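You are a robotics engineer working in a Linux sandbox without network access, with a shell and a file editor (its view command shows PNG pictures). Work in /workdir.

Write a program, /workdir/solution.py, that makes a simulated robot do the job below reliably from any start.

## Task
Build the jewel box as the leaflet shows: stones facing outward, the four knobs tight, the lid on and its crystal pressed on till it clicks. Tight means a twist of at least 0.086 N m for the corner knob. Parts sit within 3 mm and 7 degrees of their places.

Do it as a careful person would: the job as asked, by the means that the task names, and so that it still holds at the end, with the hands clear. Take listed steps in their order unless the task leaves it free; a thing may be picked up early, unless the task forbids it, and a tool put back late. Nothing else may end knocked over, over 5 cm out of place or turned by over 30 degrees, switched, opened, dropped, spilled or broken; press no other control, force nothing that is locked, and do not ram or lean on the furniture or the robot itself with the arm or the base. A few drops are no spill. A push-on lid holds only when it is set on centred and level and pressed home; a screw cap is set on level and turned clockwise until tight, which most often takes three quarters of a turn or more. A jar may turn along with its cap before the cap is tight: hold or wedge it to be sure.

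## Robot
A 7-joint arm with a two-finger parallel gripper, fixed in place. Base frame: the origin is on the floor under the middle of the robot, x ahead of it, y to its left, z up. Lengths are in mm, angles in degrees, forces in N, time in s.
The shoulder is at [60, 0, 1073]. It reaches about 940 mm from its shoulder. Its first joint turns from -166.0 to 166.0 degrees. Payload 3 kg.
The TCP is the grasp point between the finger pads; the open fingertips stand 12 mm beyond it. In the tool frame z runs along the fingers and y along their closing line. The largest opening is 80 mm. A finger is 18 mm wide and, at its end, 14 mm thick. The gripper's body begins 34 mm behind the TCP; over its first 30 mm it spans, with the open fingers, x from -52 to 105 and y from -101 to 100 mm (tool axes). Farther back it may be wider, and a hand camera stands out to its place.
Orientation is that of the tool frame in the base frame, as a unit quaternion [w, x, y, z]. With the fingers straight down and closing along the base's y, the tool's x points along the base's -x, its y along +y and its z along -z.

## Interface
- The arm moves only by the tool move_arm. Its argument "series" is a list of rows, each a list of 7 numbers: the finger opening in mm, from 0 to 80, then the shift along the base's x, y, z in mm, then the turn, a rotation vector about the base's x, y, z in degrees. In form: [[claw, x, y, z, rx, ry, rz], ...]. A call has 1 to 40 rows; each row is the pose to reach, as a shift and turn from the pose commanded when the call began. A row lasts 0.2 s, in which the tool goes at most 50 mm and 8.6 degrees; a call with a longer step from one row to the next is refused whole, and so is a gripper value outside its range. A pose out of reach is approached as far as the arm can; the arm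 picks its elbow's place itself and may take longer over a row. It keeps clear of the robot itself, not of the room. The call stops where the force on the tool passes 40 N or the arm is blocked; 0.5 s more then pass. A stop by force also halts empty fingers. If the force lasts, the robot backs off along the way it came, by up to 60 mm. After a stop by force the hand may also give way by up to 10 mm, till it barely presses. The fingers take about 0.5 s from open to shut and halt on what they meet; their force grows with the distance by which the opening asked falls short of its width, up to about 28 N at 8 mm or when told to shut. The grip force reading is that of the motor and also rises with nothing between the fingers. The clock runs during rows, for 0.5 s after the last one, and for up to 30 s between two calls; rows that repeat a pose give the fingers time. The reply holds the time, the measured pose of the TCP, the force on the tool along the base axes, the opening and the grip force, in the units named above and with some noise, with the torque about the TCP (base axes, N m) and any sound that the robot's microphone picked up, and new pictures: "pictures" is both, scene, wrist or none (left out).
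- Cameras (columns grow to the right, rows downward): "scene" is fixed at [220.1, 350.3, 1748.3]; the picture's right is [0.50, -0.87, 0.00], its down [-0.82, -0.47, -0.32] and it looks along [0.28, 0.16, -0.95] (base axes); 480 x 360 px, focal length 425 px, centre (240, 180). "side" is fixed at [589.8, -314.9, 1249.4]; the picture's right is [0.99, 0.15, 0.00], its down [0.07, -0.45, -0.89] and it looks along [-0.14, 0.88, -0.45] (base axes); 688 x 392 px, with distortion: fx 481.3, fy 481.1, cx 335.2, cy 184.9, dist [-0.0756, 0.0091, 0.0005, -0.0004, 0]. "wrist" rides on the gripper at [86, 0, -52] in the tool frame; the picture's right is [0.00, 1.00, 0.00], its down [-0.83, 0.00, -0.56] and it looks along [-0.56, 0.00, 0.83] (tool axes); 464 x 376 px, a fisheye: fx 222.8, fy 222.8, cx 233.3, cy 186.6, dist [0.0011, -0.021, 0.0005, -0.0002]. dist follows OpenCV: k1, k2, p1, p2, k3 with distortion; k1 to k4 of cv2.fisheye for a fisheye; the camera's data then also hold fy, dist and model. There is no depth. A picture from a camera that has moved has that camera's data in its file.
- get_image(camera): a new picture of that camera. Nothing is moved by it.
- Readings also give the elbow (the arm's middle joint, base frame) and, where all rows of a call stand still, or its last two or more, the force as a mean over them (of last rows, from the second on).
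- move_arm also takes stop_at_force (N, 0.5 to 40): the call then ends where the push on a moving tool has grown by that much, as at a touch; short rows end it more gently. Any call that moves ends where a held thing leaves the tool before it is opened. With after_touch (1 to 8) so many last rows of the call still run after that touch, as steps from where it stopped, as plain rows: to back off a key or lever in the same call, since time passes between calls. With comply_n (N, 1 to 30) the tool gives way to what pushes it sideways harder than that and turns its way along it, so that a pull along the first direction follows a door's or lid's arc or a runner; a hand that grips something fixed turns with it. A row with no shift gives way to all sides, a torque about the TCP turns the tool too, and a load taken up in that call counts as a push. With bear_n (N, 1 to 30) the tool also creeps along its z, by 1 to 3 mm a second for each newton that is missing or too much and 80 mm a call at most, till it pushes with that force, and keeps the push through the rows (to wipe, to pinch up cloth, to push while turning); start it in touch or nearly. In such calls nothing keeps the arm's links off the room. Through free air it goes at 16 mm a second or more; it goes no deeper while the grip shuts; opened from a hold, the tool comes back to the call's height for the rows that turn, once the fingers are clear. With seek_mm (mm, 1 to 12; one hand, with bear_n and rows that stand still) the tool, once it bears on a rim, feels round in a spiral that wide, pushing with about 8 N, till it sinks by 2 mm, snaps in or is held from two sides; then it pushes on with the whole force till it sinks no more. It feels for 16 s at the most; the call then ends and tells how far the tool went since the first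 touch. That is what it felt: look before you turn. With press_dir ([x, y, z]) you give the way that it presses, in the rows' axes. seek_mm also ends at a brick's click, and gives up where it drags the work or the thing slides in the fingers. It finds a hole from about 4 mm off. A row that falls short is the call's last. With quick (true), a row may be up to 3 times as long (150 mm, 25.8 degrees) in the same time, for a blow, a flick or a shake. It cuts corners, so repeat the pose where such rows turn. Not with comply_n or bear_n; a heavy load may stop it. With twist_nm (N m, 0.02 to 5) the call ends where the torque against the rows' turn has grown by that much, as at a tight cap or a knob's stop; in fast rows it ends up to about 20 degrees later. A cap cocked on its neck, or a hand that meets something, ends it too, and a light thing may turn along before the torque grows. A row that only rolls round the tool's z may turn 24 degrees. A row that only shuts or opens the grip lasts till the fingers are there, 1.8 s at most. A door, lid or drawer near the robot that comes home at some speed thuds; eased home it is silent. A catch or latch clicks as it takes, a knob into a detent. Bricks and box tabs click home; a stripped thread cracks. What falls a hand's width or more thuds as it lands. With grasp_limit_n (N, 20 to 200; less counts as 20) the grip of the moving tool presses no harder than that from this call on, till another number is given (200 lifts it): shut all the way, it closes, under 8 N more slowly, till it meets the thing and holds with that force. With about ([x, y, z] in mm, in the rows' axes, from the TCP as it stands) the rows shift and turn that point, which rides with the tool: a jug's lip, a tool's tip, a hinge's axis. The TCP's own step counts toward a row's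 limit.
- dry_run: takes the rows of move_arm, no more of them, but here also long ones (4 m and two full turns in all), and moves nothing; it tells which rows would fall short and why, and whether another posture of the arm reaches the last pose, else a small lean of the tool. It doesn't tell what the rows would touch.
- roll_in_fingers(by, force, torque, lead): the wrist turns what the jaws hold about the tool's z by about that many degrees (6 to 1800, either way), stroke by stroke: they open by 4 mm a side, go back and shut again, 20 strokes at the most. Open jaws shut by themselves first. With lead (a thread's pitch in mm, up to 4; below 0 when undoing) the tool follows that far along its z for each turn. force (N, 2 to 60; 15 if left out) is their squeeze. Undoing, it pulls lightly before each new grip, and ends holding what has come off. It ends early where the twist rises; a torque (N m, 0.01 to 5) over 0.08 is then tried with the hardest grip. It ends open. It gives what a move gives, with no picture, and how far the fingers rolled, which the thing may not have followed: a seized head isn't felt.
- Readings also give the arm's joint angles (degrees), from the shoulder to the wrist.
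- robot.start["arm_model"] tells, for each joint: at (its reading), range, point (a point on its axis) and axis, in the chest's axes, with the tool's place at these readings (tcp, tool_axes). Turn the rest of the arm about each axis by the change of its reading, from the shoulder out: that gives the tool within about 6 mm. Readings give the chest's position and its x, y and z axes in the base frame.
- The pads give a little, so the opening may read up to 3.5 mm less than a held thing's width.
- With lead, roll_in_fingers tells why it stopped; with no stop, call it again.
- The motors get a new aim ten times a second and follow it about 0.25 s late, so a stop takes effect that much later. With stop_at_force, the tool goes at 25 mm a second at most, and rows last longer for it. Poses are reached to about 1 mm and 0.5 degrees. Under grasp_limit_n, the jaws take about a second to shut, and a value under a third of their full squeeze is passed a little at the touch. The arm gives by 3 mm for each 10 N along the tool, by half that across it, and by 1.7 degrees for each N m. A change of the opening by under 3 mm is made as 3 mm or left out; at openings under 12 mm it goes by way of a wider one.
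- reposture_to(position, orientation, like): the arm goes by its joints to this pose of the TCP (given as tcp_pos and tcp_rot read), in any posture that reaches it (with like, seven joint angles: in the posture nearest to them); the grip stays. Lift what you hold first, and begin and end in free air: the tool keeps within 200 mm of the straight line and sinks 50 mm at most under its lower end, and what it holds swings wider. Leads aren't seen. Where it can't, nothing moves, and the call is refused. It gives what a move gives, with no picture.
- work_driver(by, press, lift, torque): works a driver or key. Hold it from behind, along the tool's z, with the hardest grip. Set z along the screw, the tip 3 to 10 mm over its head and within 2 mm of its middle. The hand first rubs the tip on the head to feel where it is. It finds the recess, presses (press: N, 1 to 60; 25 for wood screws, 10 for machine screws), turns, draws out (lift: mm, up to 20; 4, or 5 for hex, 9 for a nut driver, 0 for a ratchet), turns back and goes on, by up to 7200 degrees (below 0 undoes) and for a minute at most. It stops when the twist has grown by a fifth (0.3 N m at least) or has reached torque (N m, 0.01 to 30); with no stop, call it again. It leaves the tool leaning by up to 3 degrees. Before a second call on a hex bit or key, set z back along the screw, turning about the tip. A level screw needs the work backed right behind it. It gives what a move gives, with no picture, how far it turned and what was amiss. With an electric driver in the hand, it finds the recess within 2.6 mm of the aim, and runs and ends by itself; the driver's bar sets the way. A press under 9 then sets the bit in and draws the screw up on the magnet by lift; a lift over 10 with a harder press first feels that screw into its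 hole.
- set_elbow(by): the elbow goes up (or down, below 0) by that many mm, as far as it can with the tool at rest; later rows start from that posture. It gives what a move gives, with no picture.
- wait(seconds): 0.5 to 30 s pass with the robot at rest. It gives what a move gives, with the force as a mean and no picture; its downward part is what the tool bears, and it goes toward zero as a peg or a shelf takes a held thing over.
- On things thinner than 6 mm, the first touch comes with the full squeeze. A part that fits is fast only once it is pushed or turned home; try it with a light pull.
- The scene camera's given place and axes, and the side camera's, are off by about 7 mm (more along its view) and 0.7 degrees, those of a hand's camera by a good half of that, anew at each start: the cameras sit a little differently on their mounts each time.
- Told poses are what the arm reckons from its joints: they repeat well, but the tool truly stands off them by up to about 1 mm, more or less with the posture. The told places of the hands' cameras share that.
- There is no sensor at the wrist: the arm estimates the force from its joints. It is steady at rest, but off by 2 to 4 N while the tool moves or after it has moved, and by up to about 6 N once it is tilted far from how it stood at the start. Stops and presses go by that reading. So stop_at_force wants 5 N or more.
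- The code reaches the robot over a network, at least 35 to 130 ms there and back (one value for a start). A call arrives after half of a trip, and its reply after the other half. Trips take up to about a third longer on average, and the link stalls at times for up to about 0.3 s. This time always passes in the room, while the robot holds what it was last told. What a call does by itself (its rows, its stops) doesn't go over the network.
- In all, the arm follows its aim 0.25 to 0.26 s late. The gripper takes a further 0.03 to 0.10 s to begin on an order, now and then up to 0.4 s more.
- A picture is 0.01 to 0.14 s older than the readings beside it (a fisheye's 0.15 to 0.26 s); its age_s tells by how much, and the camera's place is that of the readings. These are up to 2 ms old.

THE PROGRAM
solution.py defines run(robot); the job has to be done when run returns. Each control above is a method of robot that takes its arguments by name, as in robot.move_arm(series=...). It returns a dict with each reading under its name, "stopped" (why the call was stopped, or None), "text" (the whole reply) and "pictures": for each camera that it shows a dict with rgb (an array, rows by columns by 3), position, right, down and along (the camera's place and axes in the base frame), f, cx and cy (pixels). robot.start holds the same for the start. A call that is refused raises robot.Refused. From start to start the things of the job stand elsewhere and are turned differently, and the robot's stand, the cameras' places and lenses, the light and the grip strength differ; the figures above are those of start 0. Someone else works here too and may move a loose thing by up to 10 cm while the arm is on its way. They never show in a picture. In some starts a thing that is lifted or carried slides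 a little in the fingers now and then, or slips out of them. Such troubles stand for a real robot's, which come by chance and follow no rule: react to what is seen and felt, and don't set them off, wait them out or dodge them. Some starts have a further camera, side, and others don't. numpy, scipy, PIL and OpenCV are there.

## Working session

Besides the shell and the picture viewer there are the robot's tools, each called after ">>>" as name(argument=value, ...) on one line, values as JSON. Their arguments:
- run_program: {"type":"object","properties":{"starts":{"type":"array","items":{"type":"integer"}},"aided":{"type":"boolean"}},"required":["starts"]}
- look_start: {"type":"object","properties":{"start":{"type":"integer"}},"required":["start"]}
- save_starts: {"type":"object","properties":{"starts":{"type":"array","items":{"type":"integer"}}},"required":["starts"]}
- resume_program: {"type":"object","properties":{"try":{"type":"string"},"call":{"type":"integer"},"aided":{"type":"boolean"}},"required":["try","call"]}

Start 0 reads:
time: 0.0
tcp_pos: [218.0, 359.8, 1095.8]
tcp_rot: [0.001, -0.001, 1.0, 0.001]
wrist_force: [0.0, 0.0, 0.0]
ft_torque: [0.0, 0.0, 0.0]
opening: 80.0
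finger_force: 0.1
joint angles: [65.4, -28.5, 0.8, 143.5, 0.4, 64.9, 65.8]
elbow: [26.2, -71.1, 1390.1]
chest position: [0.1, 0.1, 1073.1]
chest axes: [[1.0, 0.0002, 0.0], [-0.0002, 1.0, 0.0], [0.0, 0.0, 1.0]]
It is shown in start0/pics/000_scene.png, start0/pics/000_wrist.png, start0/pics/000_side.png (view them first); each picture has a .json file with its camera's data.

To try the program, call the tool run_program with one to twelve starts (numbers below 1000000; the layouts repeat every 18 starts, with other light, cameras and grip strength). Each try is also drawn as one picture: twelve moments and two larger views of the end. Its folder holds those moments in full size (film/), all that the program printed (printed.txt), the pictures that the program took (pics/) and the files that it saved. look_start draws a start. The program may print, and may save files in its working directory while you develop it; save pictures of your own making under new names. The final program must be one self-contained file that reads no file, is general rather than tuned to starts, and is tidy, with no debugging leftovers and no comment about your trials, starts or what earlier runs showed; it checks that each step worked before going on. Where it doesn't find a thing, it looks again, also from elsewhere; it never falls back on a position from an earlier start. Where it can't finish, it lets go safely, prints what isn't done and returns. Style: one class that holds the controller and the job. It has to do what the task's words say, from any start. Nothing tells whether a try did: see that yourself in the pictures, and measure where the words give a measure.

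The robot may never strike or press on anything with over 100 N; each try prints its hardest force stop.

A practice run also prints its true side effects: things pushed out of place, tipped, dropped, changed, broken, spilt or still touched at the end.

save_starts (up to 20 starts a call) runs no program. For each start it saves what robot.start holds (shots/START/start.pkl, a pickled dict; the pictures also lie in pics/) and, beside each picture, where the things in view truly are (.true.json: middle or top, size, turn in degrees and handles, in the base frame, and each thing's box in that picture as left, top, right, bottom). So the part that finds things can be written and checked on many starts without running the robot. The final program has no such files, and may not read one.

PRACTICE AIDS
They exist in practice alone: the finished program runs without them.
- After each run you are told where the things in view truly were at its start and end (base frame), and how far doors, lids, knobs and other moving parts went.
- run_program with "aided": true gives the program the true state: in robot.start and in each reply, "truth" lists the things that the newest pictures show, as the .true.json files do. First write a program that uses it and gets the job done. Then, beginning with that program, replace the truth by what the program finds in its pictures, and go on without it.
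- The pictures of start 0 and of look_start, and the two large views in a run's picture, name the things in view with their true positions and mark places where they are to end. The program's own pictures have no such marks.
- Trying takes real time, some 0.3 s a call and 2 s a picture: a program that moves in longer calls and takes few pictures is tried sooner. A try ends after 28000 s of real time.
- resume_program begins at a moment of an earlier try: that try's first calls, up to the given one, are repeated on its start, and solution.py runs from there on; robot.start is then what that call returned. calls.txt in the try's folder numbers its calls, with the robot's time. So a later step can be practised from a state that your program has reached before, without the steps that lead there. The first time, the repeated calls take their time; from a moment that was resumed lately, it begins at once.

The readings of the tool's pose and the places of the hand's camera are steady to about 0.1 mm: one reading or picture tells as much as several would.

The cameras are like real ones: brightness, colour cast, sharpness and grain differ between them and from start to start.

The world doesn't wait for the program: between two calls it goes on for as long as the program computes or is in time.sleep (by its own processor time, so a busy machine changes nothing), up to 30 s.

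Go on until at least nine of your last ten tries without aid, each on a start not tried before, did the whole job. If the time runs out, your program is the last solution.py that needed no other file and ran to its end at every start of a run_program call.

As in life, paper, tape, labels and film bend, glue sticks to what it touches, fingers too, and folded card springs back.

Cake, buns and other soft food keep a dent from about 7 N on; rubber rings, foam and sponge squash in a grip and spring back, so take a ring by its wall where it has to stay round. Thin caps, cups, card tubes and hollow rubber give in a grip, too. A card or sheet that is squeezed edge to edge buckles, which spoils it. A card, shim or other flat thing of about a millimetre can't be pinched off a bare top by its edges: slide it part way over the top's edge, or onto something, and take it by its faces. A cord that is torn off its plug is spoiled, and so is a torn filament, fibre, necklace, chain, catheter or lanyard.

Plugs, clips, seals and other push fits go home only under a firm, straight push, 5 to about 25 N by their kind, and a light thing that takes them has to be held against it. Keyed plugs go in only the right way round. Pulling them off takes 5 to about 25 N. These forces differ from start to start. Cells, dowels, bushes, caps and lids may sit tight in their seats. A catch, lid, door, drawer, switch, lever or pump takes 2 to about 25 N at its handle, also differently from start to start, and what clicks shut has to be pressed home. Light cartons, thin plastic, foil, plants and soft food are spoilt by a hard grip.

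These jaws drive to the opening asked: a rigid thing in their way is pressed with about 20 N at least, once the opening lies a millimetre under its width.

```bash
cd /workdir; ls -laR . | head -50; cat start0/pics/*.json; nproc; free -g; python3 -c "import cv2, scipy, numpy; print(cv2.__version__, scipy.__version__, numpy.__version__)"
```

```text
.:
total 16
drwxr-xr-x  4 agent agent 4096 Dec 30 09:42 .
drwxr-xr-x 22 root  root  4096 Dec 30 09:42 ..
drwxr-xr-x  2 agent agent 4096 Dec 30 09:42 pics
drwxr-xr-x  3 agent agent 4096 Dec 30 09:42 start0

./pics:
total 8
drwxr-xr-x 2 agent agent 4096 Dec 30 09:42 .
drwxr-xr-x 4 agent agent 4096 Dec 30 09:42 ..

./start0:
total 12
drwxr-xr-x 3 agent agent 4096 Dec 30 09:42 .
drwxr-xr-x 4 agent agent 4096 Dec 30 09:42 ..
drwxr-xr-x 2 agent agent 4096 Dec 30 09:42 pics

./start0/pics:
total 920
drwxr-xr-x 2 agent agent   4096 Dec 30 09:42 .
drwxr-xr-x 3 agent agent   4096 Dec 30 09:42 ..
-rw-r--r-- 1 agent agent    195 Jan  1  1970 000_scene.json
-rw-r--r-- 1 agent agent 292320 Jan  1  1970 000_scene.png
-rw-r--r-- 1 agent agent    275 Jan  1  1970 000_side.json
-rw-r--r-- 1 agent agent 393861 Jan  1  1970 000_side.png
-rw-r--r-- 1 agent agent    267 Jan  1  1970 000_wrist.json
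-rw-r--r-- 1 agent agent 226737 Jan  1  1970 000_wrist.png
{"position": [220.1, 350.3, 1748.3], "right": [0.4956, -0.8685, 0.0], "down": [-0.8228, -0.4696, -0.3201], "along": [0.278, 0.1586, -0.9474], "f": 425.0, "cx": 240.0, "cy": 180.0, "age_s": 0.051}{"position": [589.8, -314.9, 1249.4], "right": [0.9883, 0.1527, 0.0], "down": [0.0693, -0.4483, -0.8912], "along": [-0.1361, 0.8807, -0.4537], "f": 481.3, "cx": 335.2, "cy": 184.9, "fy": 481.1, "dist": [-0.0756, 0.0091, 0.0005, -0.0004, 0], "model": "radial", "age_s": 0.065}{"position": [131.5, 359.4, 1147.8], "right": [-0.0025, 1.0, 0.0024], "down": [0.8261, 0.0008, 0.5635], "along": [0.5635, 0.0034, -0.8261], "f": 222.8, "cx": 233.3, "cy": 186.6, "fy": 222.8, "dist": [0.0011, -0.021, 0.0005, -0.0002], "model": "fisheye", "age_s": 0.2}2
               total        used        free      shared  buff/cache   available
Mem:               3           0           3           0           0           3
Swap:              0           0           0
4.12.0 1.16.1 2.3.5
```

View /workdir/start0/pics/000_scene.png

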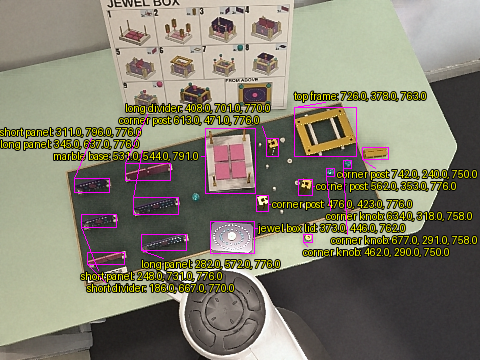

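View /workdir/start0/pics/000_wrist.png

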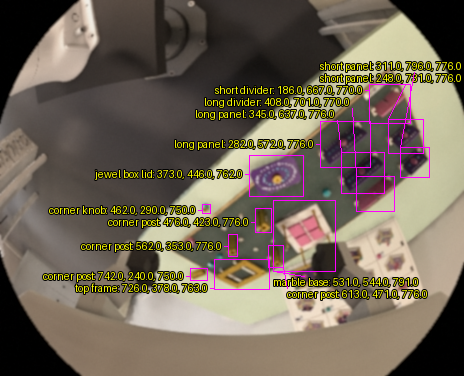

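View /workdir/start0/pics/000_side.png

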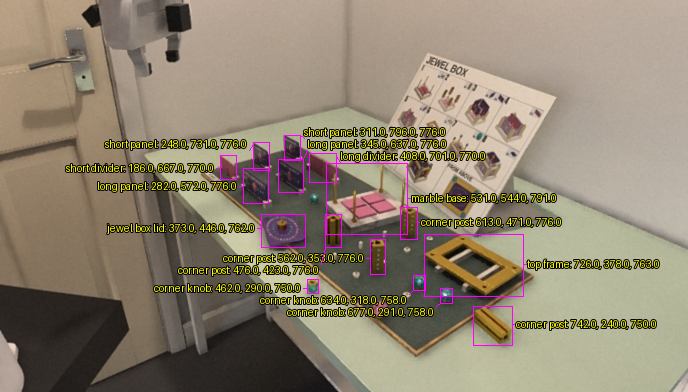

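>>> save_starts(starts=[0,1,2,3,4,5,6,7,8,9,10,11,12,13,14,15,16,17])

```text
shots/0: start.pkl, pics/000_scene.true.json, pics/000_wrist.true.json, pics/000_side.true.json
shots/1: start.pkl, pics/000_scene.true.json, pics/000_wrist.true.json, pics/000_side.true.json
shots/2: start.pkl, pics/000_scene.true.json, pics/000_wrist.true.json, pics/000_side.true.json
shots/3: start.pkl, pics/000_scene.true.json, pics/000_wrist.true.json, pics/000_side.true.json
shots/4: start.pkl, pics/000_scene.true.json, pics/000_wrist.true.json, pics/000_side.true.json
shots/5: start.pkl, pics/000_scene.true.json, pics/000_wrist.true.json, pics/000_side.true.json
shots/6: start.pkl, pics/000_scene.true.json, pics/000_wrist.true.json, pics/000_side.true.json
shots/7: start.pkl, pics/000_scene.true.json, pics/000_wrist.true.json, pics/000_side.true.json
shots/8: start.pkl, pics/000_scene.true.json, pics/000_wrist.true.json, pics/000_side.true.json
shots/9: start.pkl, pics/000_scene.true.json, pics/000_wrist.true.json, pics/000_side.true.json
shots/10: start.pkl, pics/000_scene.true.json, pics/000_wrist.true.json, pics/000_side.true.json
shots/11: start.pkl, pics/000_scene.true.json, pics/000_wrist.true.json, pics/000_side.true.json
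shots/12: start.pkl, pics/000_scene.true.json, pics/000_wrist.true.json, pics/000_side.true.json
shots/13: start.pkl, pics/000_scene.true.json, pics/000_wrist.true.json, pics/000_side.true.json
shots/14: start.pkl, pics/000_scene.true.json, pics/000_wrist.true.json, pics/000_side.true.json
shots/15: start.pkl, pics/000_scene.true.json, pics/000_wrist.true.json, pics/000_side.true.json
shots/16: start.pkl, pics/000_scene.true.json, pics/000_wrist.true.json, pics/000_side.true.json
shots/17: start.pkl, pics/000_scene.true.json, pics/000_wrist.true.json, pics/000_side.true.json
```

```bash
cd /workdir; ls -la . shots shots/0 shots/0/* | head -80
```

```text
-rw-r--r--  1 agent agent 1854147 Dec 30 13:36 shots/0/start.pkl

.:
total 20
drwxr-xr-x  5 agent agent 4096 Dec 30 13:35 .
drwxr-xr-x 22 root  root  4096 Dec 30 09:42 ..
drwxr-xr-x  2 agent agent 4096 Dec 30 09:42 pics
drwxr-xr-x 20 agent agent 4096 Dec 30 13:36 shots
drwxr-xr-x  3 agent agent 4096 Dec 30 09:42 start0

shots:
total 80
drwxr-xr-x 20 agent agent 4096 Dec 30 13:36 .
drwxr-xr-x  5 agent agent 4096 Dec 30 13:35 ..
drwxr-xr-x  3 agent agent 4096 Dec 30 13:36 0
drwxr-xr-x  3 agent agent 4096 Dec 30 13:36 1
drwxr-xr-x  3 agent agent 4096 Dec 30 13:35 10
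drwxr-xr-x  3 agent agent 4096 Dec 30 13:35 11
drwxr-xr-x  3 agent agent 4096 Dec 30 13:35 12
drwxr-xr-x  3 agent agent 4096 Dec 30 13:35 13
drwxr-xr-x  3 agent agent 4096 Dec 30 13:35 14
drwxr-xr-x  3 agent agent 4096 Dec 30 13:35 15
drwxr-xr-x  3 agent agent 4096 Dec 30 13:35 16
drwxr-xr-x  3 agent agent 4096 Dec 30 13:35 17
drwxr-xr-x  3 agent agent 4096 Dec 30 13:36 2
drwxr-xr-x  3 agent agent 4096 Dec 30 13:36 3
drwxr-xr-x  3 agent agent 4096 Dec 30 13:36 4
drwxr-xr-x  3 agent agent 4096 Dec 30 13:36 5
drwxr-xr-x  3 agent agent 4096 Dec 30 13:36 6
drwxr-xr-x  3 agent agent 4096 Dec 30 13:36 7
drwxr-xr-x  3 agent agent 4096 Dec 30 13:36 8
drwxr-xr-x  3 agent agent 4096 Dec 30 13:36 9

shots/0:
total 1824
drwxr-xr-x  3 agent agent    4096 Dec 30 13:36 .
drwxr-xr-x 20 agent agent    4096 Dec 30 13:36 ..
drwxr-xr-x  2 agent agent    4096 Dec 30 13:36 pics
-rw-r--r--  1 agent agent 1854147 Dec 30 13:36 start.pkl

shots/0/pics:
total 892
drwxr-xr-x 2 agent agent   4096 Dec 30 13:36 .
drwxr-xr-x 3 agent agent   4096 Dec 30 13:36 ..
-rw-r--r-- 1 agent agent    195 Jan  1  1970 000_scene.json
-rw-r--r-- 1 agent agent 281223 Jan  1  1970 000_scene.png
-rw-r--r-- 1 agent agent   2747 Jan  1  1970 000_scene.true.json
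-rw-r--r-- 1 agent agent    275 Jan  1  1970 000_side.json
-rw-r--r-- 1 agent agent 385823 Jan  1  1970 000_side.png
-rw-r--r-- 1 agent agent   2750 Jan  1  1970 000_side.true.json
-rw-r--r-- 1 agent agent    267 Jan  1  1970 000_wrist.json
-rw-r--r-- 1 agent agent 208814 Jan  1  1970 000_wrist.png
-rw-r--r-- 1 agent agent   2691 Jan  1  1970 000_wrist.true.json
```

```bash
cd /workdir; python3 -c "
import pickle,json
s=pickle.load(open('shots/0/start.pkl','rb'))
for k,v in s.items():
    if k=='pictures': print(k,{c:[kk for kk in p] for c,p in v.items()})
    else: print(k,v)
for t in json.load(open('shots/0/pics/000_scene.true.json')): print(t)
"; cat shots/0/pics/000_scene.true.json | head -c 600
```

```text
stopped None
text time: 0.0
tcp_pos: [218.0, 359.8, 1095.8]
tcp_rot: [0.001, -0.001, 1.0, 0.001]
wrist_force: [0.0, 0.0, 0.0]
ft_torque: [0.0, 0.0, 0.0]
opening: 80.0
finger_force: 0.1
joint angles: [65.4, -28.5, 0.8, 143.5, 0.4, 64.9, 65.8]
elbow: [26.2, -71.1, 1390.1]
chest position: [0.1, 0.1, 1073.1]
chest axes: [[1.0, 0.0002, 0.0], [-0.0002, 1.0, 0.0], [0.0, 0.0, 1.0]]
time 0.0
tcp_pos [218.0, 359.8, 1095.8]
tcp_rot [0.001, -0.001, 1.0, 0.001]
wrist_force [0.0, 0.0, 0.0]
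ft_torque [0.0, 0.0, 0.0]
opening 80.0
finger_force 0.1
joint angles [65.4, -28.5, 0.8, 143.5, 0.4, 64.9, 65.8]
elbow [26.2, -71.1, 1390.1]
chest position [0.1, 0.1, 1073.1]
chest axes [[1.0, 0.0002, 0.0], [-0.0002, 1.0, 0.0], [0.0, 0.0, 1.0]]
pictures {'scene': ['position', 'right', 'down', 'along', 'f', 'cx', 'cy', 'age_s', 'rgb'], 'wrist': ['position', 'right', 'down', 'along', 'f', 'cx', 'cy', 'fy', 'dist', 'model', 'age_s', 'rgb'], 'side': ['position', 'right', 'down', 'along', 'f', 'cx', 'cy', 'fy', 'dist', 'model', 'age_s', 'rgb']}
arm_model {'at': [65.42, -28.54, 0.79, 143.53, 0.4, 64.86, 65.83], 'range': [[-164.0, 164.0], [-99.0, 99.0], [-164.0, 164.0], [6.0, 174.0], [-164.0, 164.0], [-33.0, 179.0], [-209.0, 119.0]], 'point': [[60.0, 0.0, 0.0], [60.0, 0.0, 0.0], [-2.8, -137.3, 277.6], [26.3, -70.9, 317.0], [181.9, 279.0, 229.5], [181.9, 279.0, 229.5], [217.9, 359.5, 122.8]], 'axis': [[0.0, 0.0, 1.0], [-0.9094, 0.416, 0.0], [-0.1987, -0.4345, 0.8785], [-0.9143, 0.4049, -0.0066], [0.3696, 0.8276, -0.4225], [-0.9131, 0.4076, -0.0003], [0.0013, 0.0023, -1.0]], 'slides': [False, False, False, False, False, False, False], 'tcp': [218.0, 359.8, 22.8], 'tool_axes': [[-1.0, -0.002, -0.0013], [-0.002, 1.0, 0.0023], [0.0013, 0.0023, -1.0]]}
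time_s
things
{"time_s": 0.0, "things": [{"name": "marble base", "centre": [531.0, 544.0, 791.0], "size": [142.0, 112.0, 86.0], "yaw": -145.0, "tilt": 0, "foot_top_z": [748.0, 834.0], "box": [205, 128, 255, 193]}, {"name": "corner post", "centre": [613.0, 471.0, 776.0], "size": [20.0, 20.0, 56.0], "yaw": 47.0, "tilt": 0, "foot_top_z": [748.0, 804.0], "box": [266, 138, 278, 156]}, {"name": "corner post", "centre": [562.0, 353.0, 776.0], "size": [20.0, 20.0, 56.0], "yaw": 106.0, "tilt": 0, "foot_top_z": [748.0, 804.0], "box": [298, 179, 312, 195]}, {"name": "corner post", "centre": [476.0, 423.0, 776.0], "siz
```

```bash
cd /workdir; mkdir -p v; python3 -c "
import cv2,numpy as np
ims=[cv2.imread(f'shots/{i}/pics/000_scene.png') for i in range(18)]
print([i.shape for i in ims])
for k in range(2):
    rows=[np.hstack(ims[k*9+r*3:k*9+r*3+3]) for r in range(3)]
    cv2.imwrite(f'v/scenes{k}.png',np.vstack(rows))
im=ims[0][0:120,90:300]
cv2.imwrite('v/leaf0.png',cv2.resize(im,None,fx=5,fy=5,interpolation=cv2.INTER_CUBIC))
"
```

```text
[(360, 480, 3), (360, 480, 3), (360, 480, 3), (360, 480, 3), (360, 480, 3), (360, 480, 3), (360, 480, 3), (360, 480, 3), (360, 480, 3), (360, 480, 3), (360, 480, 3), (360, 480, 3), (360, 480, 3), (360, 480, 3), (360, 480, 3), (360, 480, 3), (360, 480, 3), (360, 480, 3)]
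```

View /workdir/v/scenes0.png

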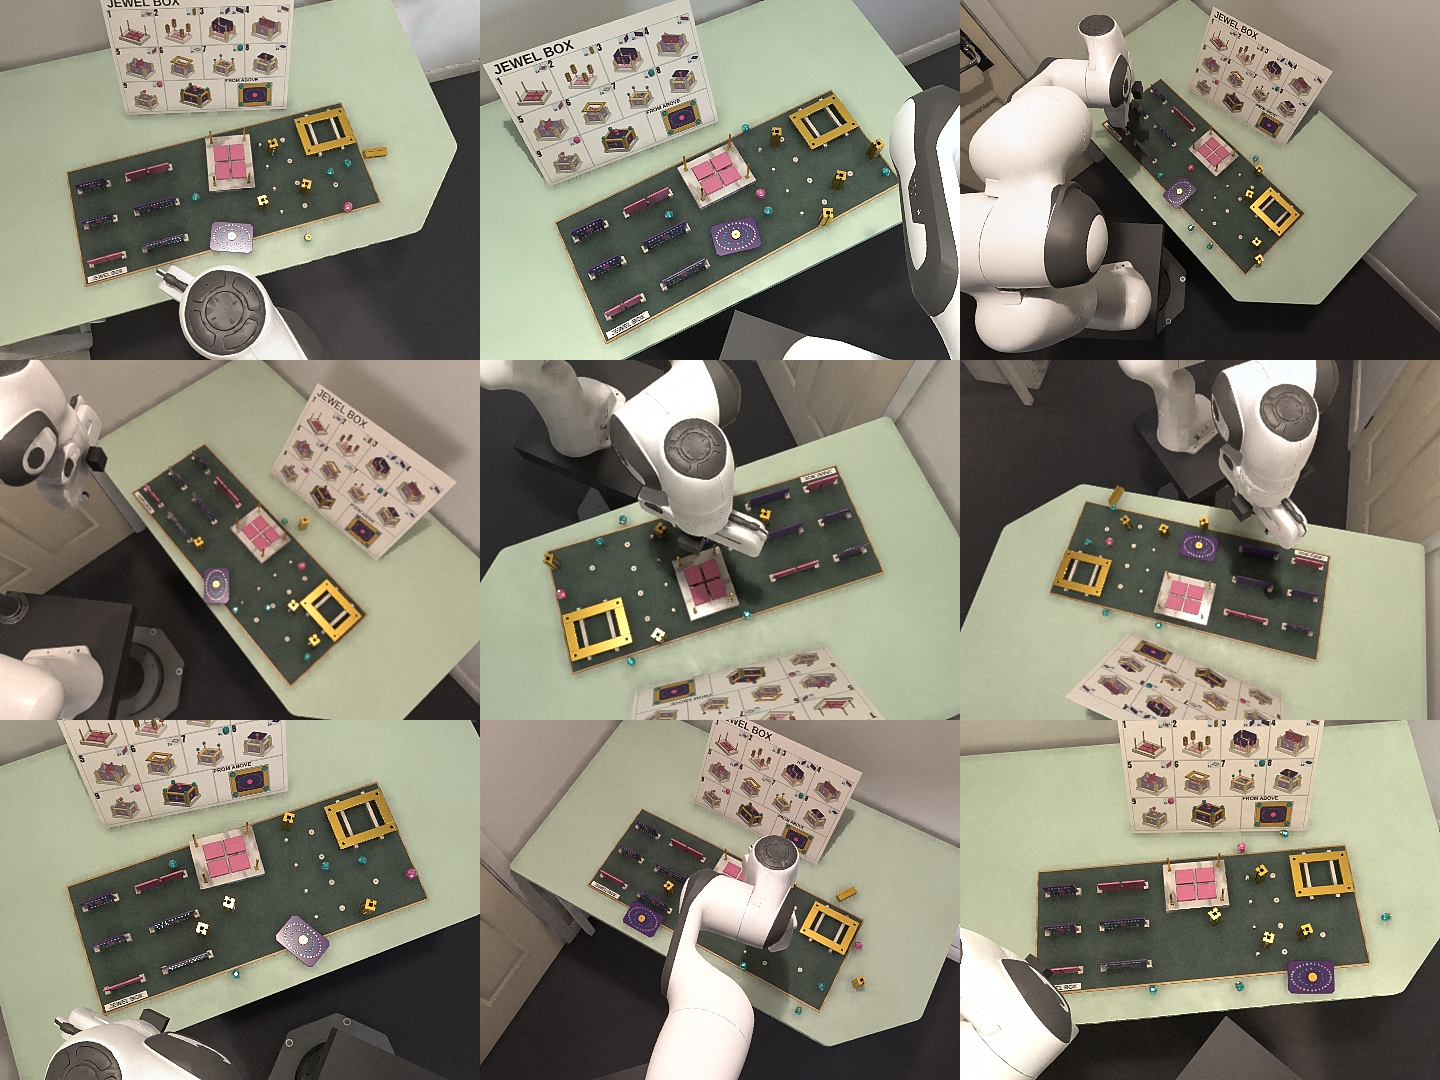

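View /workdir/v/scenes1.png

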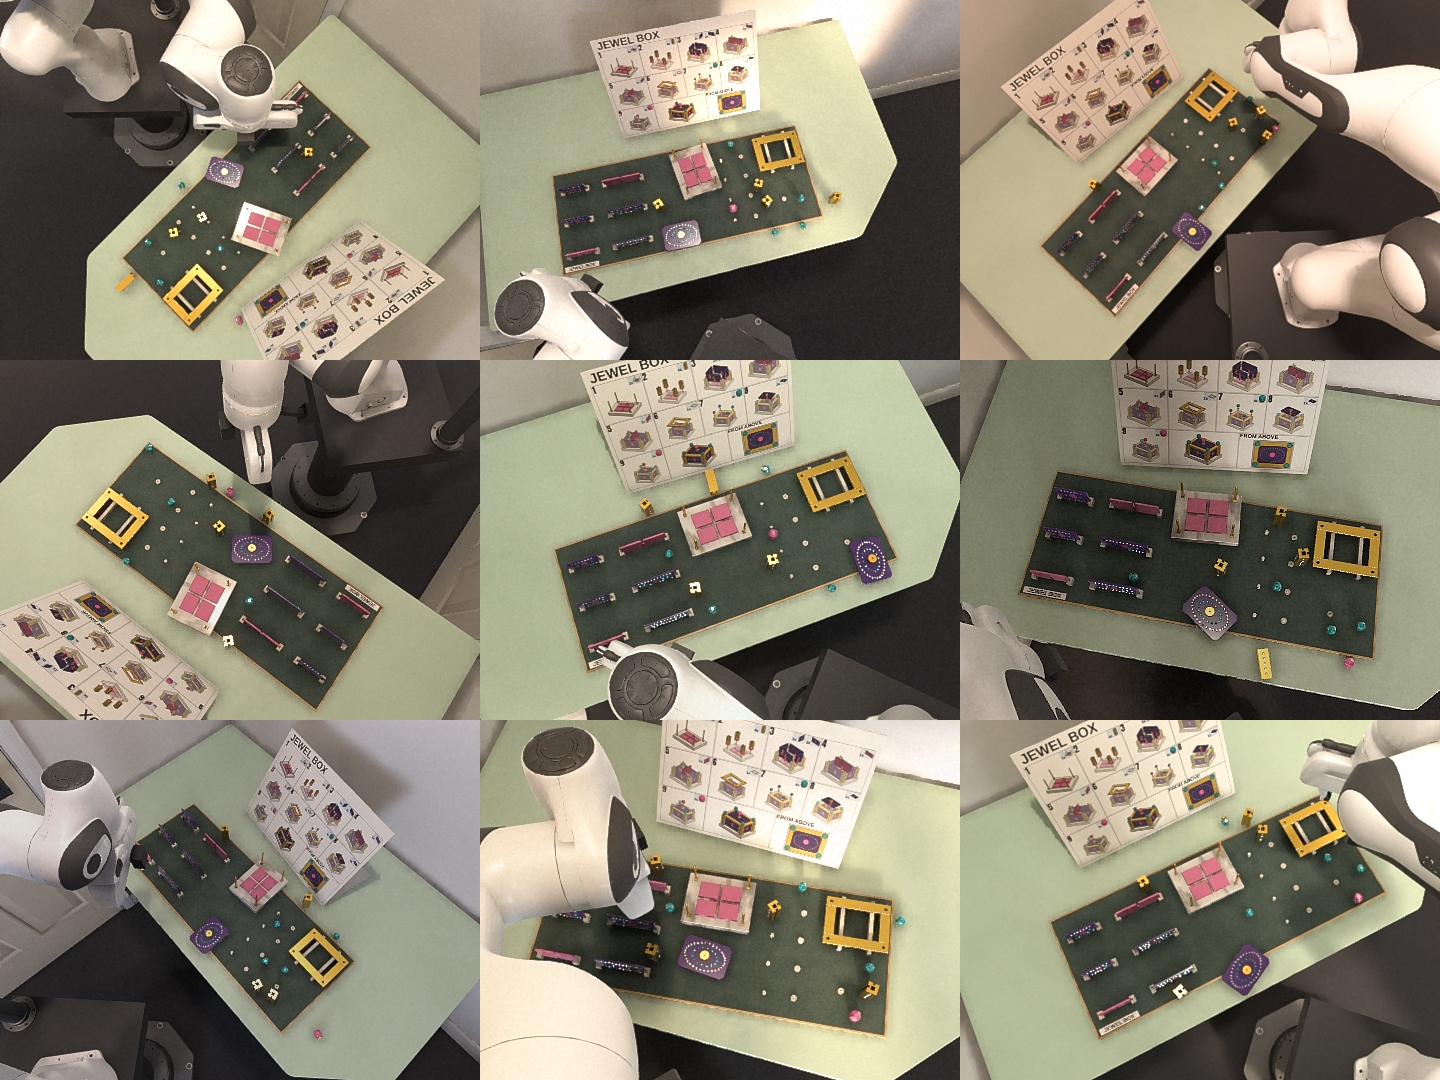

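View /workdir/v/leaf0.png

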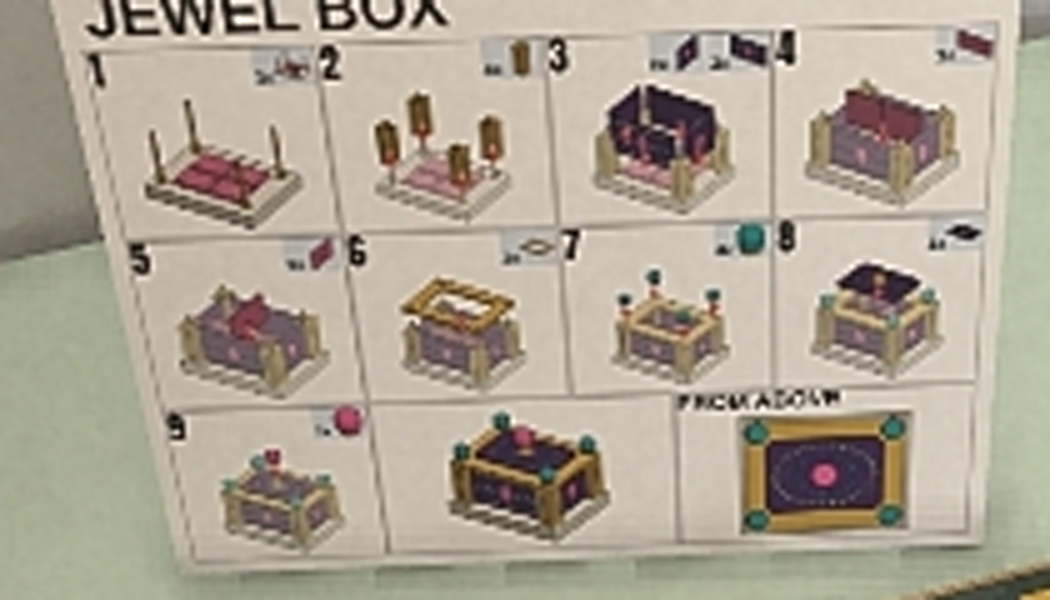

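```bash
cd /workdir; python3 -c "
import pickle,json
for i in [0,1,2]:
  print(i)
  for t in json.load(open(f'shots/{i}/pics/000_scene.true.json'))['things']: print(t)
"
```

```text
0
{'name': 'marble base', 'centre': [531.0, 544.0, 791.0], 'size': [142.0, 112.0, 86.0], 'yaw': -145.0, 'tilt': 0, 'foot_top_z': [748.0, 834.0], 'box': [205, 128, 255, 193]}
{'name': 'corner post', 'centre': [613.0, 471.0, 776.0], 'size': [20.0, 20.0, 56.0], 'yaw': 47.0, 'tilt': 0, 'foot_top_z': [748.0, 804.0], 'box': [266, 138, 278, 156]}
{'name': 'corner post', 'centre': [562.0, 353.0, 776.0], 'size': [20.0, 20.0, 56.0], 'yaw': 106.0, 'tilt': 0, 'foot_top_z': [748.0, 804.0], 'box': [298, 179, 312, 195]}
{'name': 'corner post', 'centre': [476.0, 423.0, 776.0], 'size': [20.0, 20.0, 56.0], 'yaw': -133.0, 'tilt': 0, 'foot_top_z': [748.0, 804.0], 'box': [256, 195, 268, 211]}
{'name': 'corner post', 'centre': [742.0, 240.0, 750.0], 'size': [20.0, 20.0, 56.0], 'yaw': 171.0, 'tilt': 90, 'foot_top_z': [740.0, 760.0], 'box': [362, 147, 388, 159]}
{'name': 'long panel', 'centre': [282.0, 572.0, 776.0], 'size': [99.0, 4.0, 55.0], 'yaw': -44.0, 'tilt': 0, 'foot_top_z': [748.0, 803.0], 'box': [141, 234, 186, 250]}
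{'name': 'short panel', 'centre': [248.0, 731.0, 776.0], 'size': [69.0, 4.0, 55.0], 'yaw': -44.0, 'tilt': 0, 'foot_top_z': [748.0, 803.0], 'box': [81, 214, 116, 227]}
{'name': 'long panel', 'centre': [345.0, 637.0, 776.0], 'size': [99.0, 4.0, 55.0], 'yaw': -44.0, 'tilt': 0, 'foot_top_z': [748.0, 803.0], 'box': [133, 197, 178, 214]}
{'name': 'short panel', 'centre': [311.0, 796.0, 776.0], 'size': [69.0, 4.0, 55.0], 'yaw': -44.0, 'tilt': 0, 'foot_top_z': [748.0, 803.0], 'box': [74, 178, 109, 192]}
{'name': 'long divider', 'centre': [408.0, 701.0, 770.0], 'size': [105.0, 3.0, 44.0], 'yaw': -44.0, 'tilt': 0, 'foot_top_z': [748.0, 792.0], 'box': [125, 163, 170, 180]}
{'name': 'short divider', 'centre': [186.0, 667.0, 770.0], 'size': [75.0, 3.0, 44.0], 'yaw': -44.0, 'tilt': 0, 'foot_top_z': [748.0, 792.0], 'box': [87, 252, 124, 264]}
{'name': 'jewel box lid', 'centre': [373.0, 446.0, 762.0], 'size': [100.0, 70.0, 28.0], 'yaw': -64.0, 'tilt': 0, 'foot_top_z': [748.0, 776.0], 'box': [210, 221, 254, 253]}
{'name': 'top frame', 'centre': [726.0, 378.0, 763.0], 'size': [132.0, 102.0, 6.0], 'yaw': -44.0, 'tilt': 0, 'foot_top_z': [760.0, 766.0], 'box': [294, 107, 356, 156]}
{'name': 'corner knob', 'centre': [634.0, 318.0, 758.0], 'size': [19.0, 19.0, 20.0], 'yaw': 12.0, 'tilt': 0, 'foot_top_z': [748.0, 768.0], 'box': [326, 168, 334, 176]}
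{'name': 'corner knob', 'centre': [677.0, 291.0, 758.0], 'size': [19.0, 19.0, 20.0], 'yaw': -36.0, 'tilt': 0, 'foot_top_z': [748.0, 768.0], 'box': [343, 160, 351, 168]}
{'name': 'corner knob', 'centre': [462.0, 290.0, 750.0], 'size': [19.0, 19.0, 20.0], 'yaw': 106.0, 'tilt': 180, 'foot_top_z': [740.0, 760.0], 'box': [303, 234, 312, 242]}
1
{'name': 'marble base', 'centre': [429.0, 350.0, 791.0], 'size': [142.0, 112.0, 86.0], 'yaw': -42.0, 'tilt': 0, 'foot_top_z': [748.0, 834.0], 'box': [197, 133, 276, 210]}
{'name': 'corner post', 'centre': [555.0, 250.0, 776.0], 'size': [20.0, 20.0, 56.0], 'yaw': 107.0, 'tilt': 0, 'foot_top_z': [748.0, 804.0], 'box': [290, 127, 302, 147]}
{'name': 'corner post', 'centre': [600.0, 29.0, 776.0], 'size': [20.0, 20.0, 56.0], 'yaw': 48.0, 'tilt': 0, 'foot_top_z': [748.0, 804.0], 'box': [385, 138, 405, 160]}
{'name': 'corner post', 'centre': [404.0, 95.0, 776.0], 'size': [20.0, 20.0, 56.0], 'yaw': -161.0, 'tilt': 0, 'foot_top_z': [748.0, 804.0], 'box': [338, 208, 353, 226]}
{'name': 'corner post', 'centre': [497.0, 89.0, 776.0], 'size': [20.0, 20.0, 56.0], 'yaw': 95.0, 'tilt': 0, 'foot_top_z': [748.0, 804.0], 'box': [351, 170, 367, 190]}
{'name': 'long panel', 'centre': [193.0, 335.0, 776.0], 'size': [99.0, 4.0, 55.0], 'yaw': -42.0, 'tilt': 0, 'foot_top_z': [748.0, 803.0], 'box': [181, 258, 227, 287]}
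{'name': 'short panel', 'centre': [153.0, 493.0, 776.0], 'size': [69.0, 4.0, 55.0], 'yaw': -42.0, 'tilt': 0, 'foot_top_z': [748.0, 803.0], 'box': [107, 254, 143, 277]}
{'name': 'long panel', 'centre': [253.0, 402.0, 776.0], 'size': [99.0, 4.0, 55.0], 'yaw': -42.0, 'tilt': 0, 'foot_top_z': [748.0, 803.0], 'box': [162, 221, 207, 250]}
{'name': 'short panel', 'centre': [214.0, 559.0, 776.0], 'size': [69.0, 4.0, 55.0], 'yaw': -42.0, 'tilt': 0, 'foot_top_z': [748.0, 803.0], 'box': [90, 217, 126, 240]}
{'name': 'long divider', 'centre': [314.0, 468.0, 770.0], 'size': [105.0, 3.0, 44.0], 'yaw': -42.0, 'tilt': 0, 'foot_top_z': [748.0, 792.0], 'box': [144, 187, 190, 216]}
{'name': 'short divider', 'centre': [93.0, 426.0, 770.0], 'size': [75.0, 3.0, 44.0], 'yaw': -42.0, 'tilt': 0, 'foot_top_z': [748.0, 792.0], 'box': [124, 294, 163, 317]}
{'name': 'jewel box lid', 'centre': [307.0, 264.0, 762.0], 'size': [100.0, 70.0, 28.0], 'yaw': -57.0, 'tilt': 0, 'foot_top_z': [748.0, 776.0], 'box': [230, 217, 282, 257]}
{'name': 'top frame', 'centre': [642.0, 157.0, 763.0], 'size': [132.0, 102.0, 6.0], 'yaw': -42.0, 'tilt': 0, 'foot_top_z': [760.0, 766.0], 'box': [308, 94, 379, 150]}
{'name': 'corner knob', 'centre': [383.0, 215.0, 758.0], 'size': [19.0, 19.0, 20.0], 'yaw': -130.0, 'tilt': 0, 'foot_top_z': [748.0, 768.0], 'box': [283, 207, 292, 216]}
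{'name': 'corner knob', 'centre': [566.0, 326.0, 758.0], 'size': [19.0, 19.0, 20.0], 'yaw': -104.0, 'tilt': 0, 'foot_top_z': [748.0, 768.0], 'box': [262, 124, 270, 133]}
{'name': 'corner knob', 'centre': [561.0, -9.0, 758.0], 'size': [19.0, 19.0, 20.0], 'yaw': 170.0, 'tilt': 0, 'foot_top_z': [748.0, 768.0], 'box': [401, 168, 410, 177]}
2
{'name': 'marble base', 'centre': [321.0, 473.0, 791.0], 'size': [142.0, 112.0, 86.0], 'yaw': -44.0, 'tilt': 0, 'foot_top_z': [748.0, 834.0], 'box': [228, 124, 279, 177]}
{'name': 'corner post', 'centre': [468.0, 114.0, 776.0], 'size': [20.0, 20.0, 56.0], 'yaw': -144.0, 'tilt': 0, 'foot_top_z': [748.0, 804.0], 'box': [292, 254, 304, 264]}
{'name': 'corner post', 'centre': [440.0, 316.0, 776.0], 'size': [20.0, 20.0, 56.0], 'yaw': -111.0, 'tilt': 0, 'foot_top_z': [748.0, 804.0], 'box': [283, 190, 294, 202]}
{'name': 'corner post', 'centre': [473.0, 405.0, 776.0], 'size': [20.0, 20.0, 56.0], 'yaw': -141.0, 'tilt': 0, 'foot_top_z': [748.0, 804.0], 'box': [293, 164, 303, 177]}
{'name': 'corner post', 'centre': [460.0, 165.0, 776.0], 'size': [20.0, 20.0, 56.0], 'yaw': 49.0, 'tilt': 0, 'foot_top_z': [748.0, 804.0], 'box': [290, 237, 301, 248]}
{'name': 'long panel', 'centre': [84.0, 465.0, 776.0], 'size': [99.0, 4.0, 55.0], 'yaw': -44.0, 'tilt': 0, 'foot_top_z': [748.0, 803.0], 'box': [174, 137, 195, 162]}
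{'name': 'short panel', 'centre': [50.0, 624.0, 776.0], 'size': [69.0, 4.0, 55.0], 'yaw': -44.0, 'tilt': 0, 'foot_top_z': [748.0, 803.0], 'box': [172, 99, 187, 117]}
{'name': 'long panel', 'centre': [147.0, 530.0, 776.0], 'size': [99.0, 4.0, 55.0], 'yaw': -44.0, 'tilt': 0, 'foot_top_z': [748.0, 803.0], 'box': [194, 121, 215, 145]}
{'name': 'short panel', 'centre': [112.0, 688.0, 776.0], 'size': [69.0, 4.0, 55.0], 'yaw': -44.0, 'tilt': 0, 'foot_top_z': [748.0, 803.0], 'box': [191, 84, 205, 103]}
{'name': 'long divider', 'centre': [209.0, 595.0, 770.0], 'size': [105.0, 3.0, 44.0], 'yaw': -44.0, 'tilt': 0, 'foot_top_z': [748.0, 792.0], 'box': [213, 106, 234, 130]}
{'name': 'short divider', 'centre': [-13.0, 559.0, 770.0], 'size': [75.0, 3.0, 44.0], 'yaw': -44.0, 'tilt': 0, 'foot_top_z': [748.0, 792.0]}
{'name': 'jewel box lid', 'centre': [212.0, 324.0, 762.0], 'size': [100.0, 70.0, 28.0], 'yaw': 46.0, 'tilt': 0, 'foot_top_z': [748.0, 776.0], 'box': [203, 177, 236, 209]}
{'name': 'top frame', 'centre': [528.0, 272.0, 763.0], 'size': [132.0, 102.0, 6.0], 'yaw': -44.0, 'tilt': 0, 'foot_top_z': [760.0, 766.0], 'box': [289, 187, 340, 236]}
{'name': 'corner knob', 'centre': [255.0, 208.0, 749.0], 'size': [19.0, 19.0, 20.0], 'yaw': -42.0, 'tilt': 90, 'foot_top_z': [736.0, 763.0], 'box': [228, 224, 234, 231]}
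{'name': 'corner knob', 'centre': [472.0, 462.0, 749.0], 'size': [19.0, 19.0, 20.0], 'yaw': 150.0, 'tilt': 90, 'foot_top_z': [738.0, 761.0]}
{'name': 'corner knob', 'centre': [319.0, 151.0, 749.0], 'size': [19.0, 19.0, 20.0], 'yaw': -40.0, 'tilt': 94, 'foot_top_z': [735.0, 764.0], 'box': [246, 243, 253, 250]}
```

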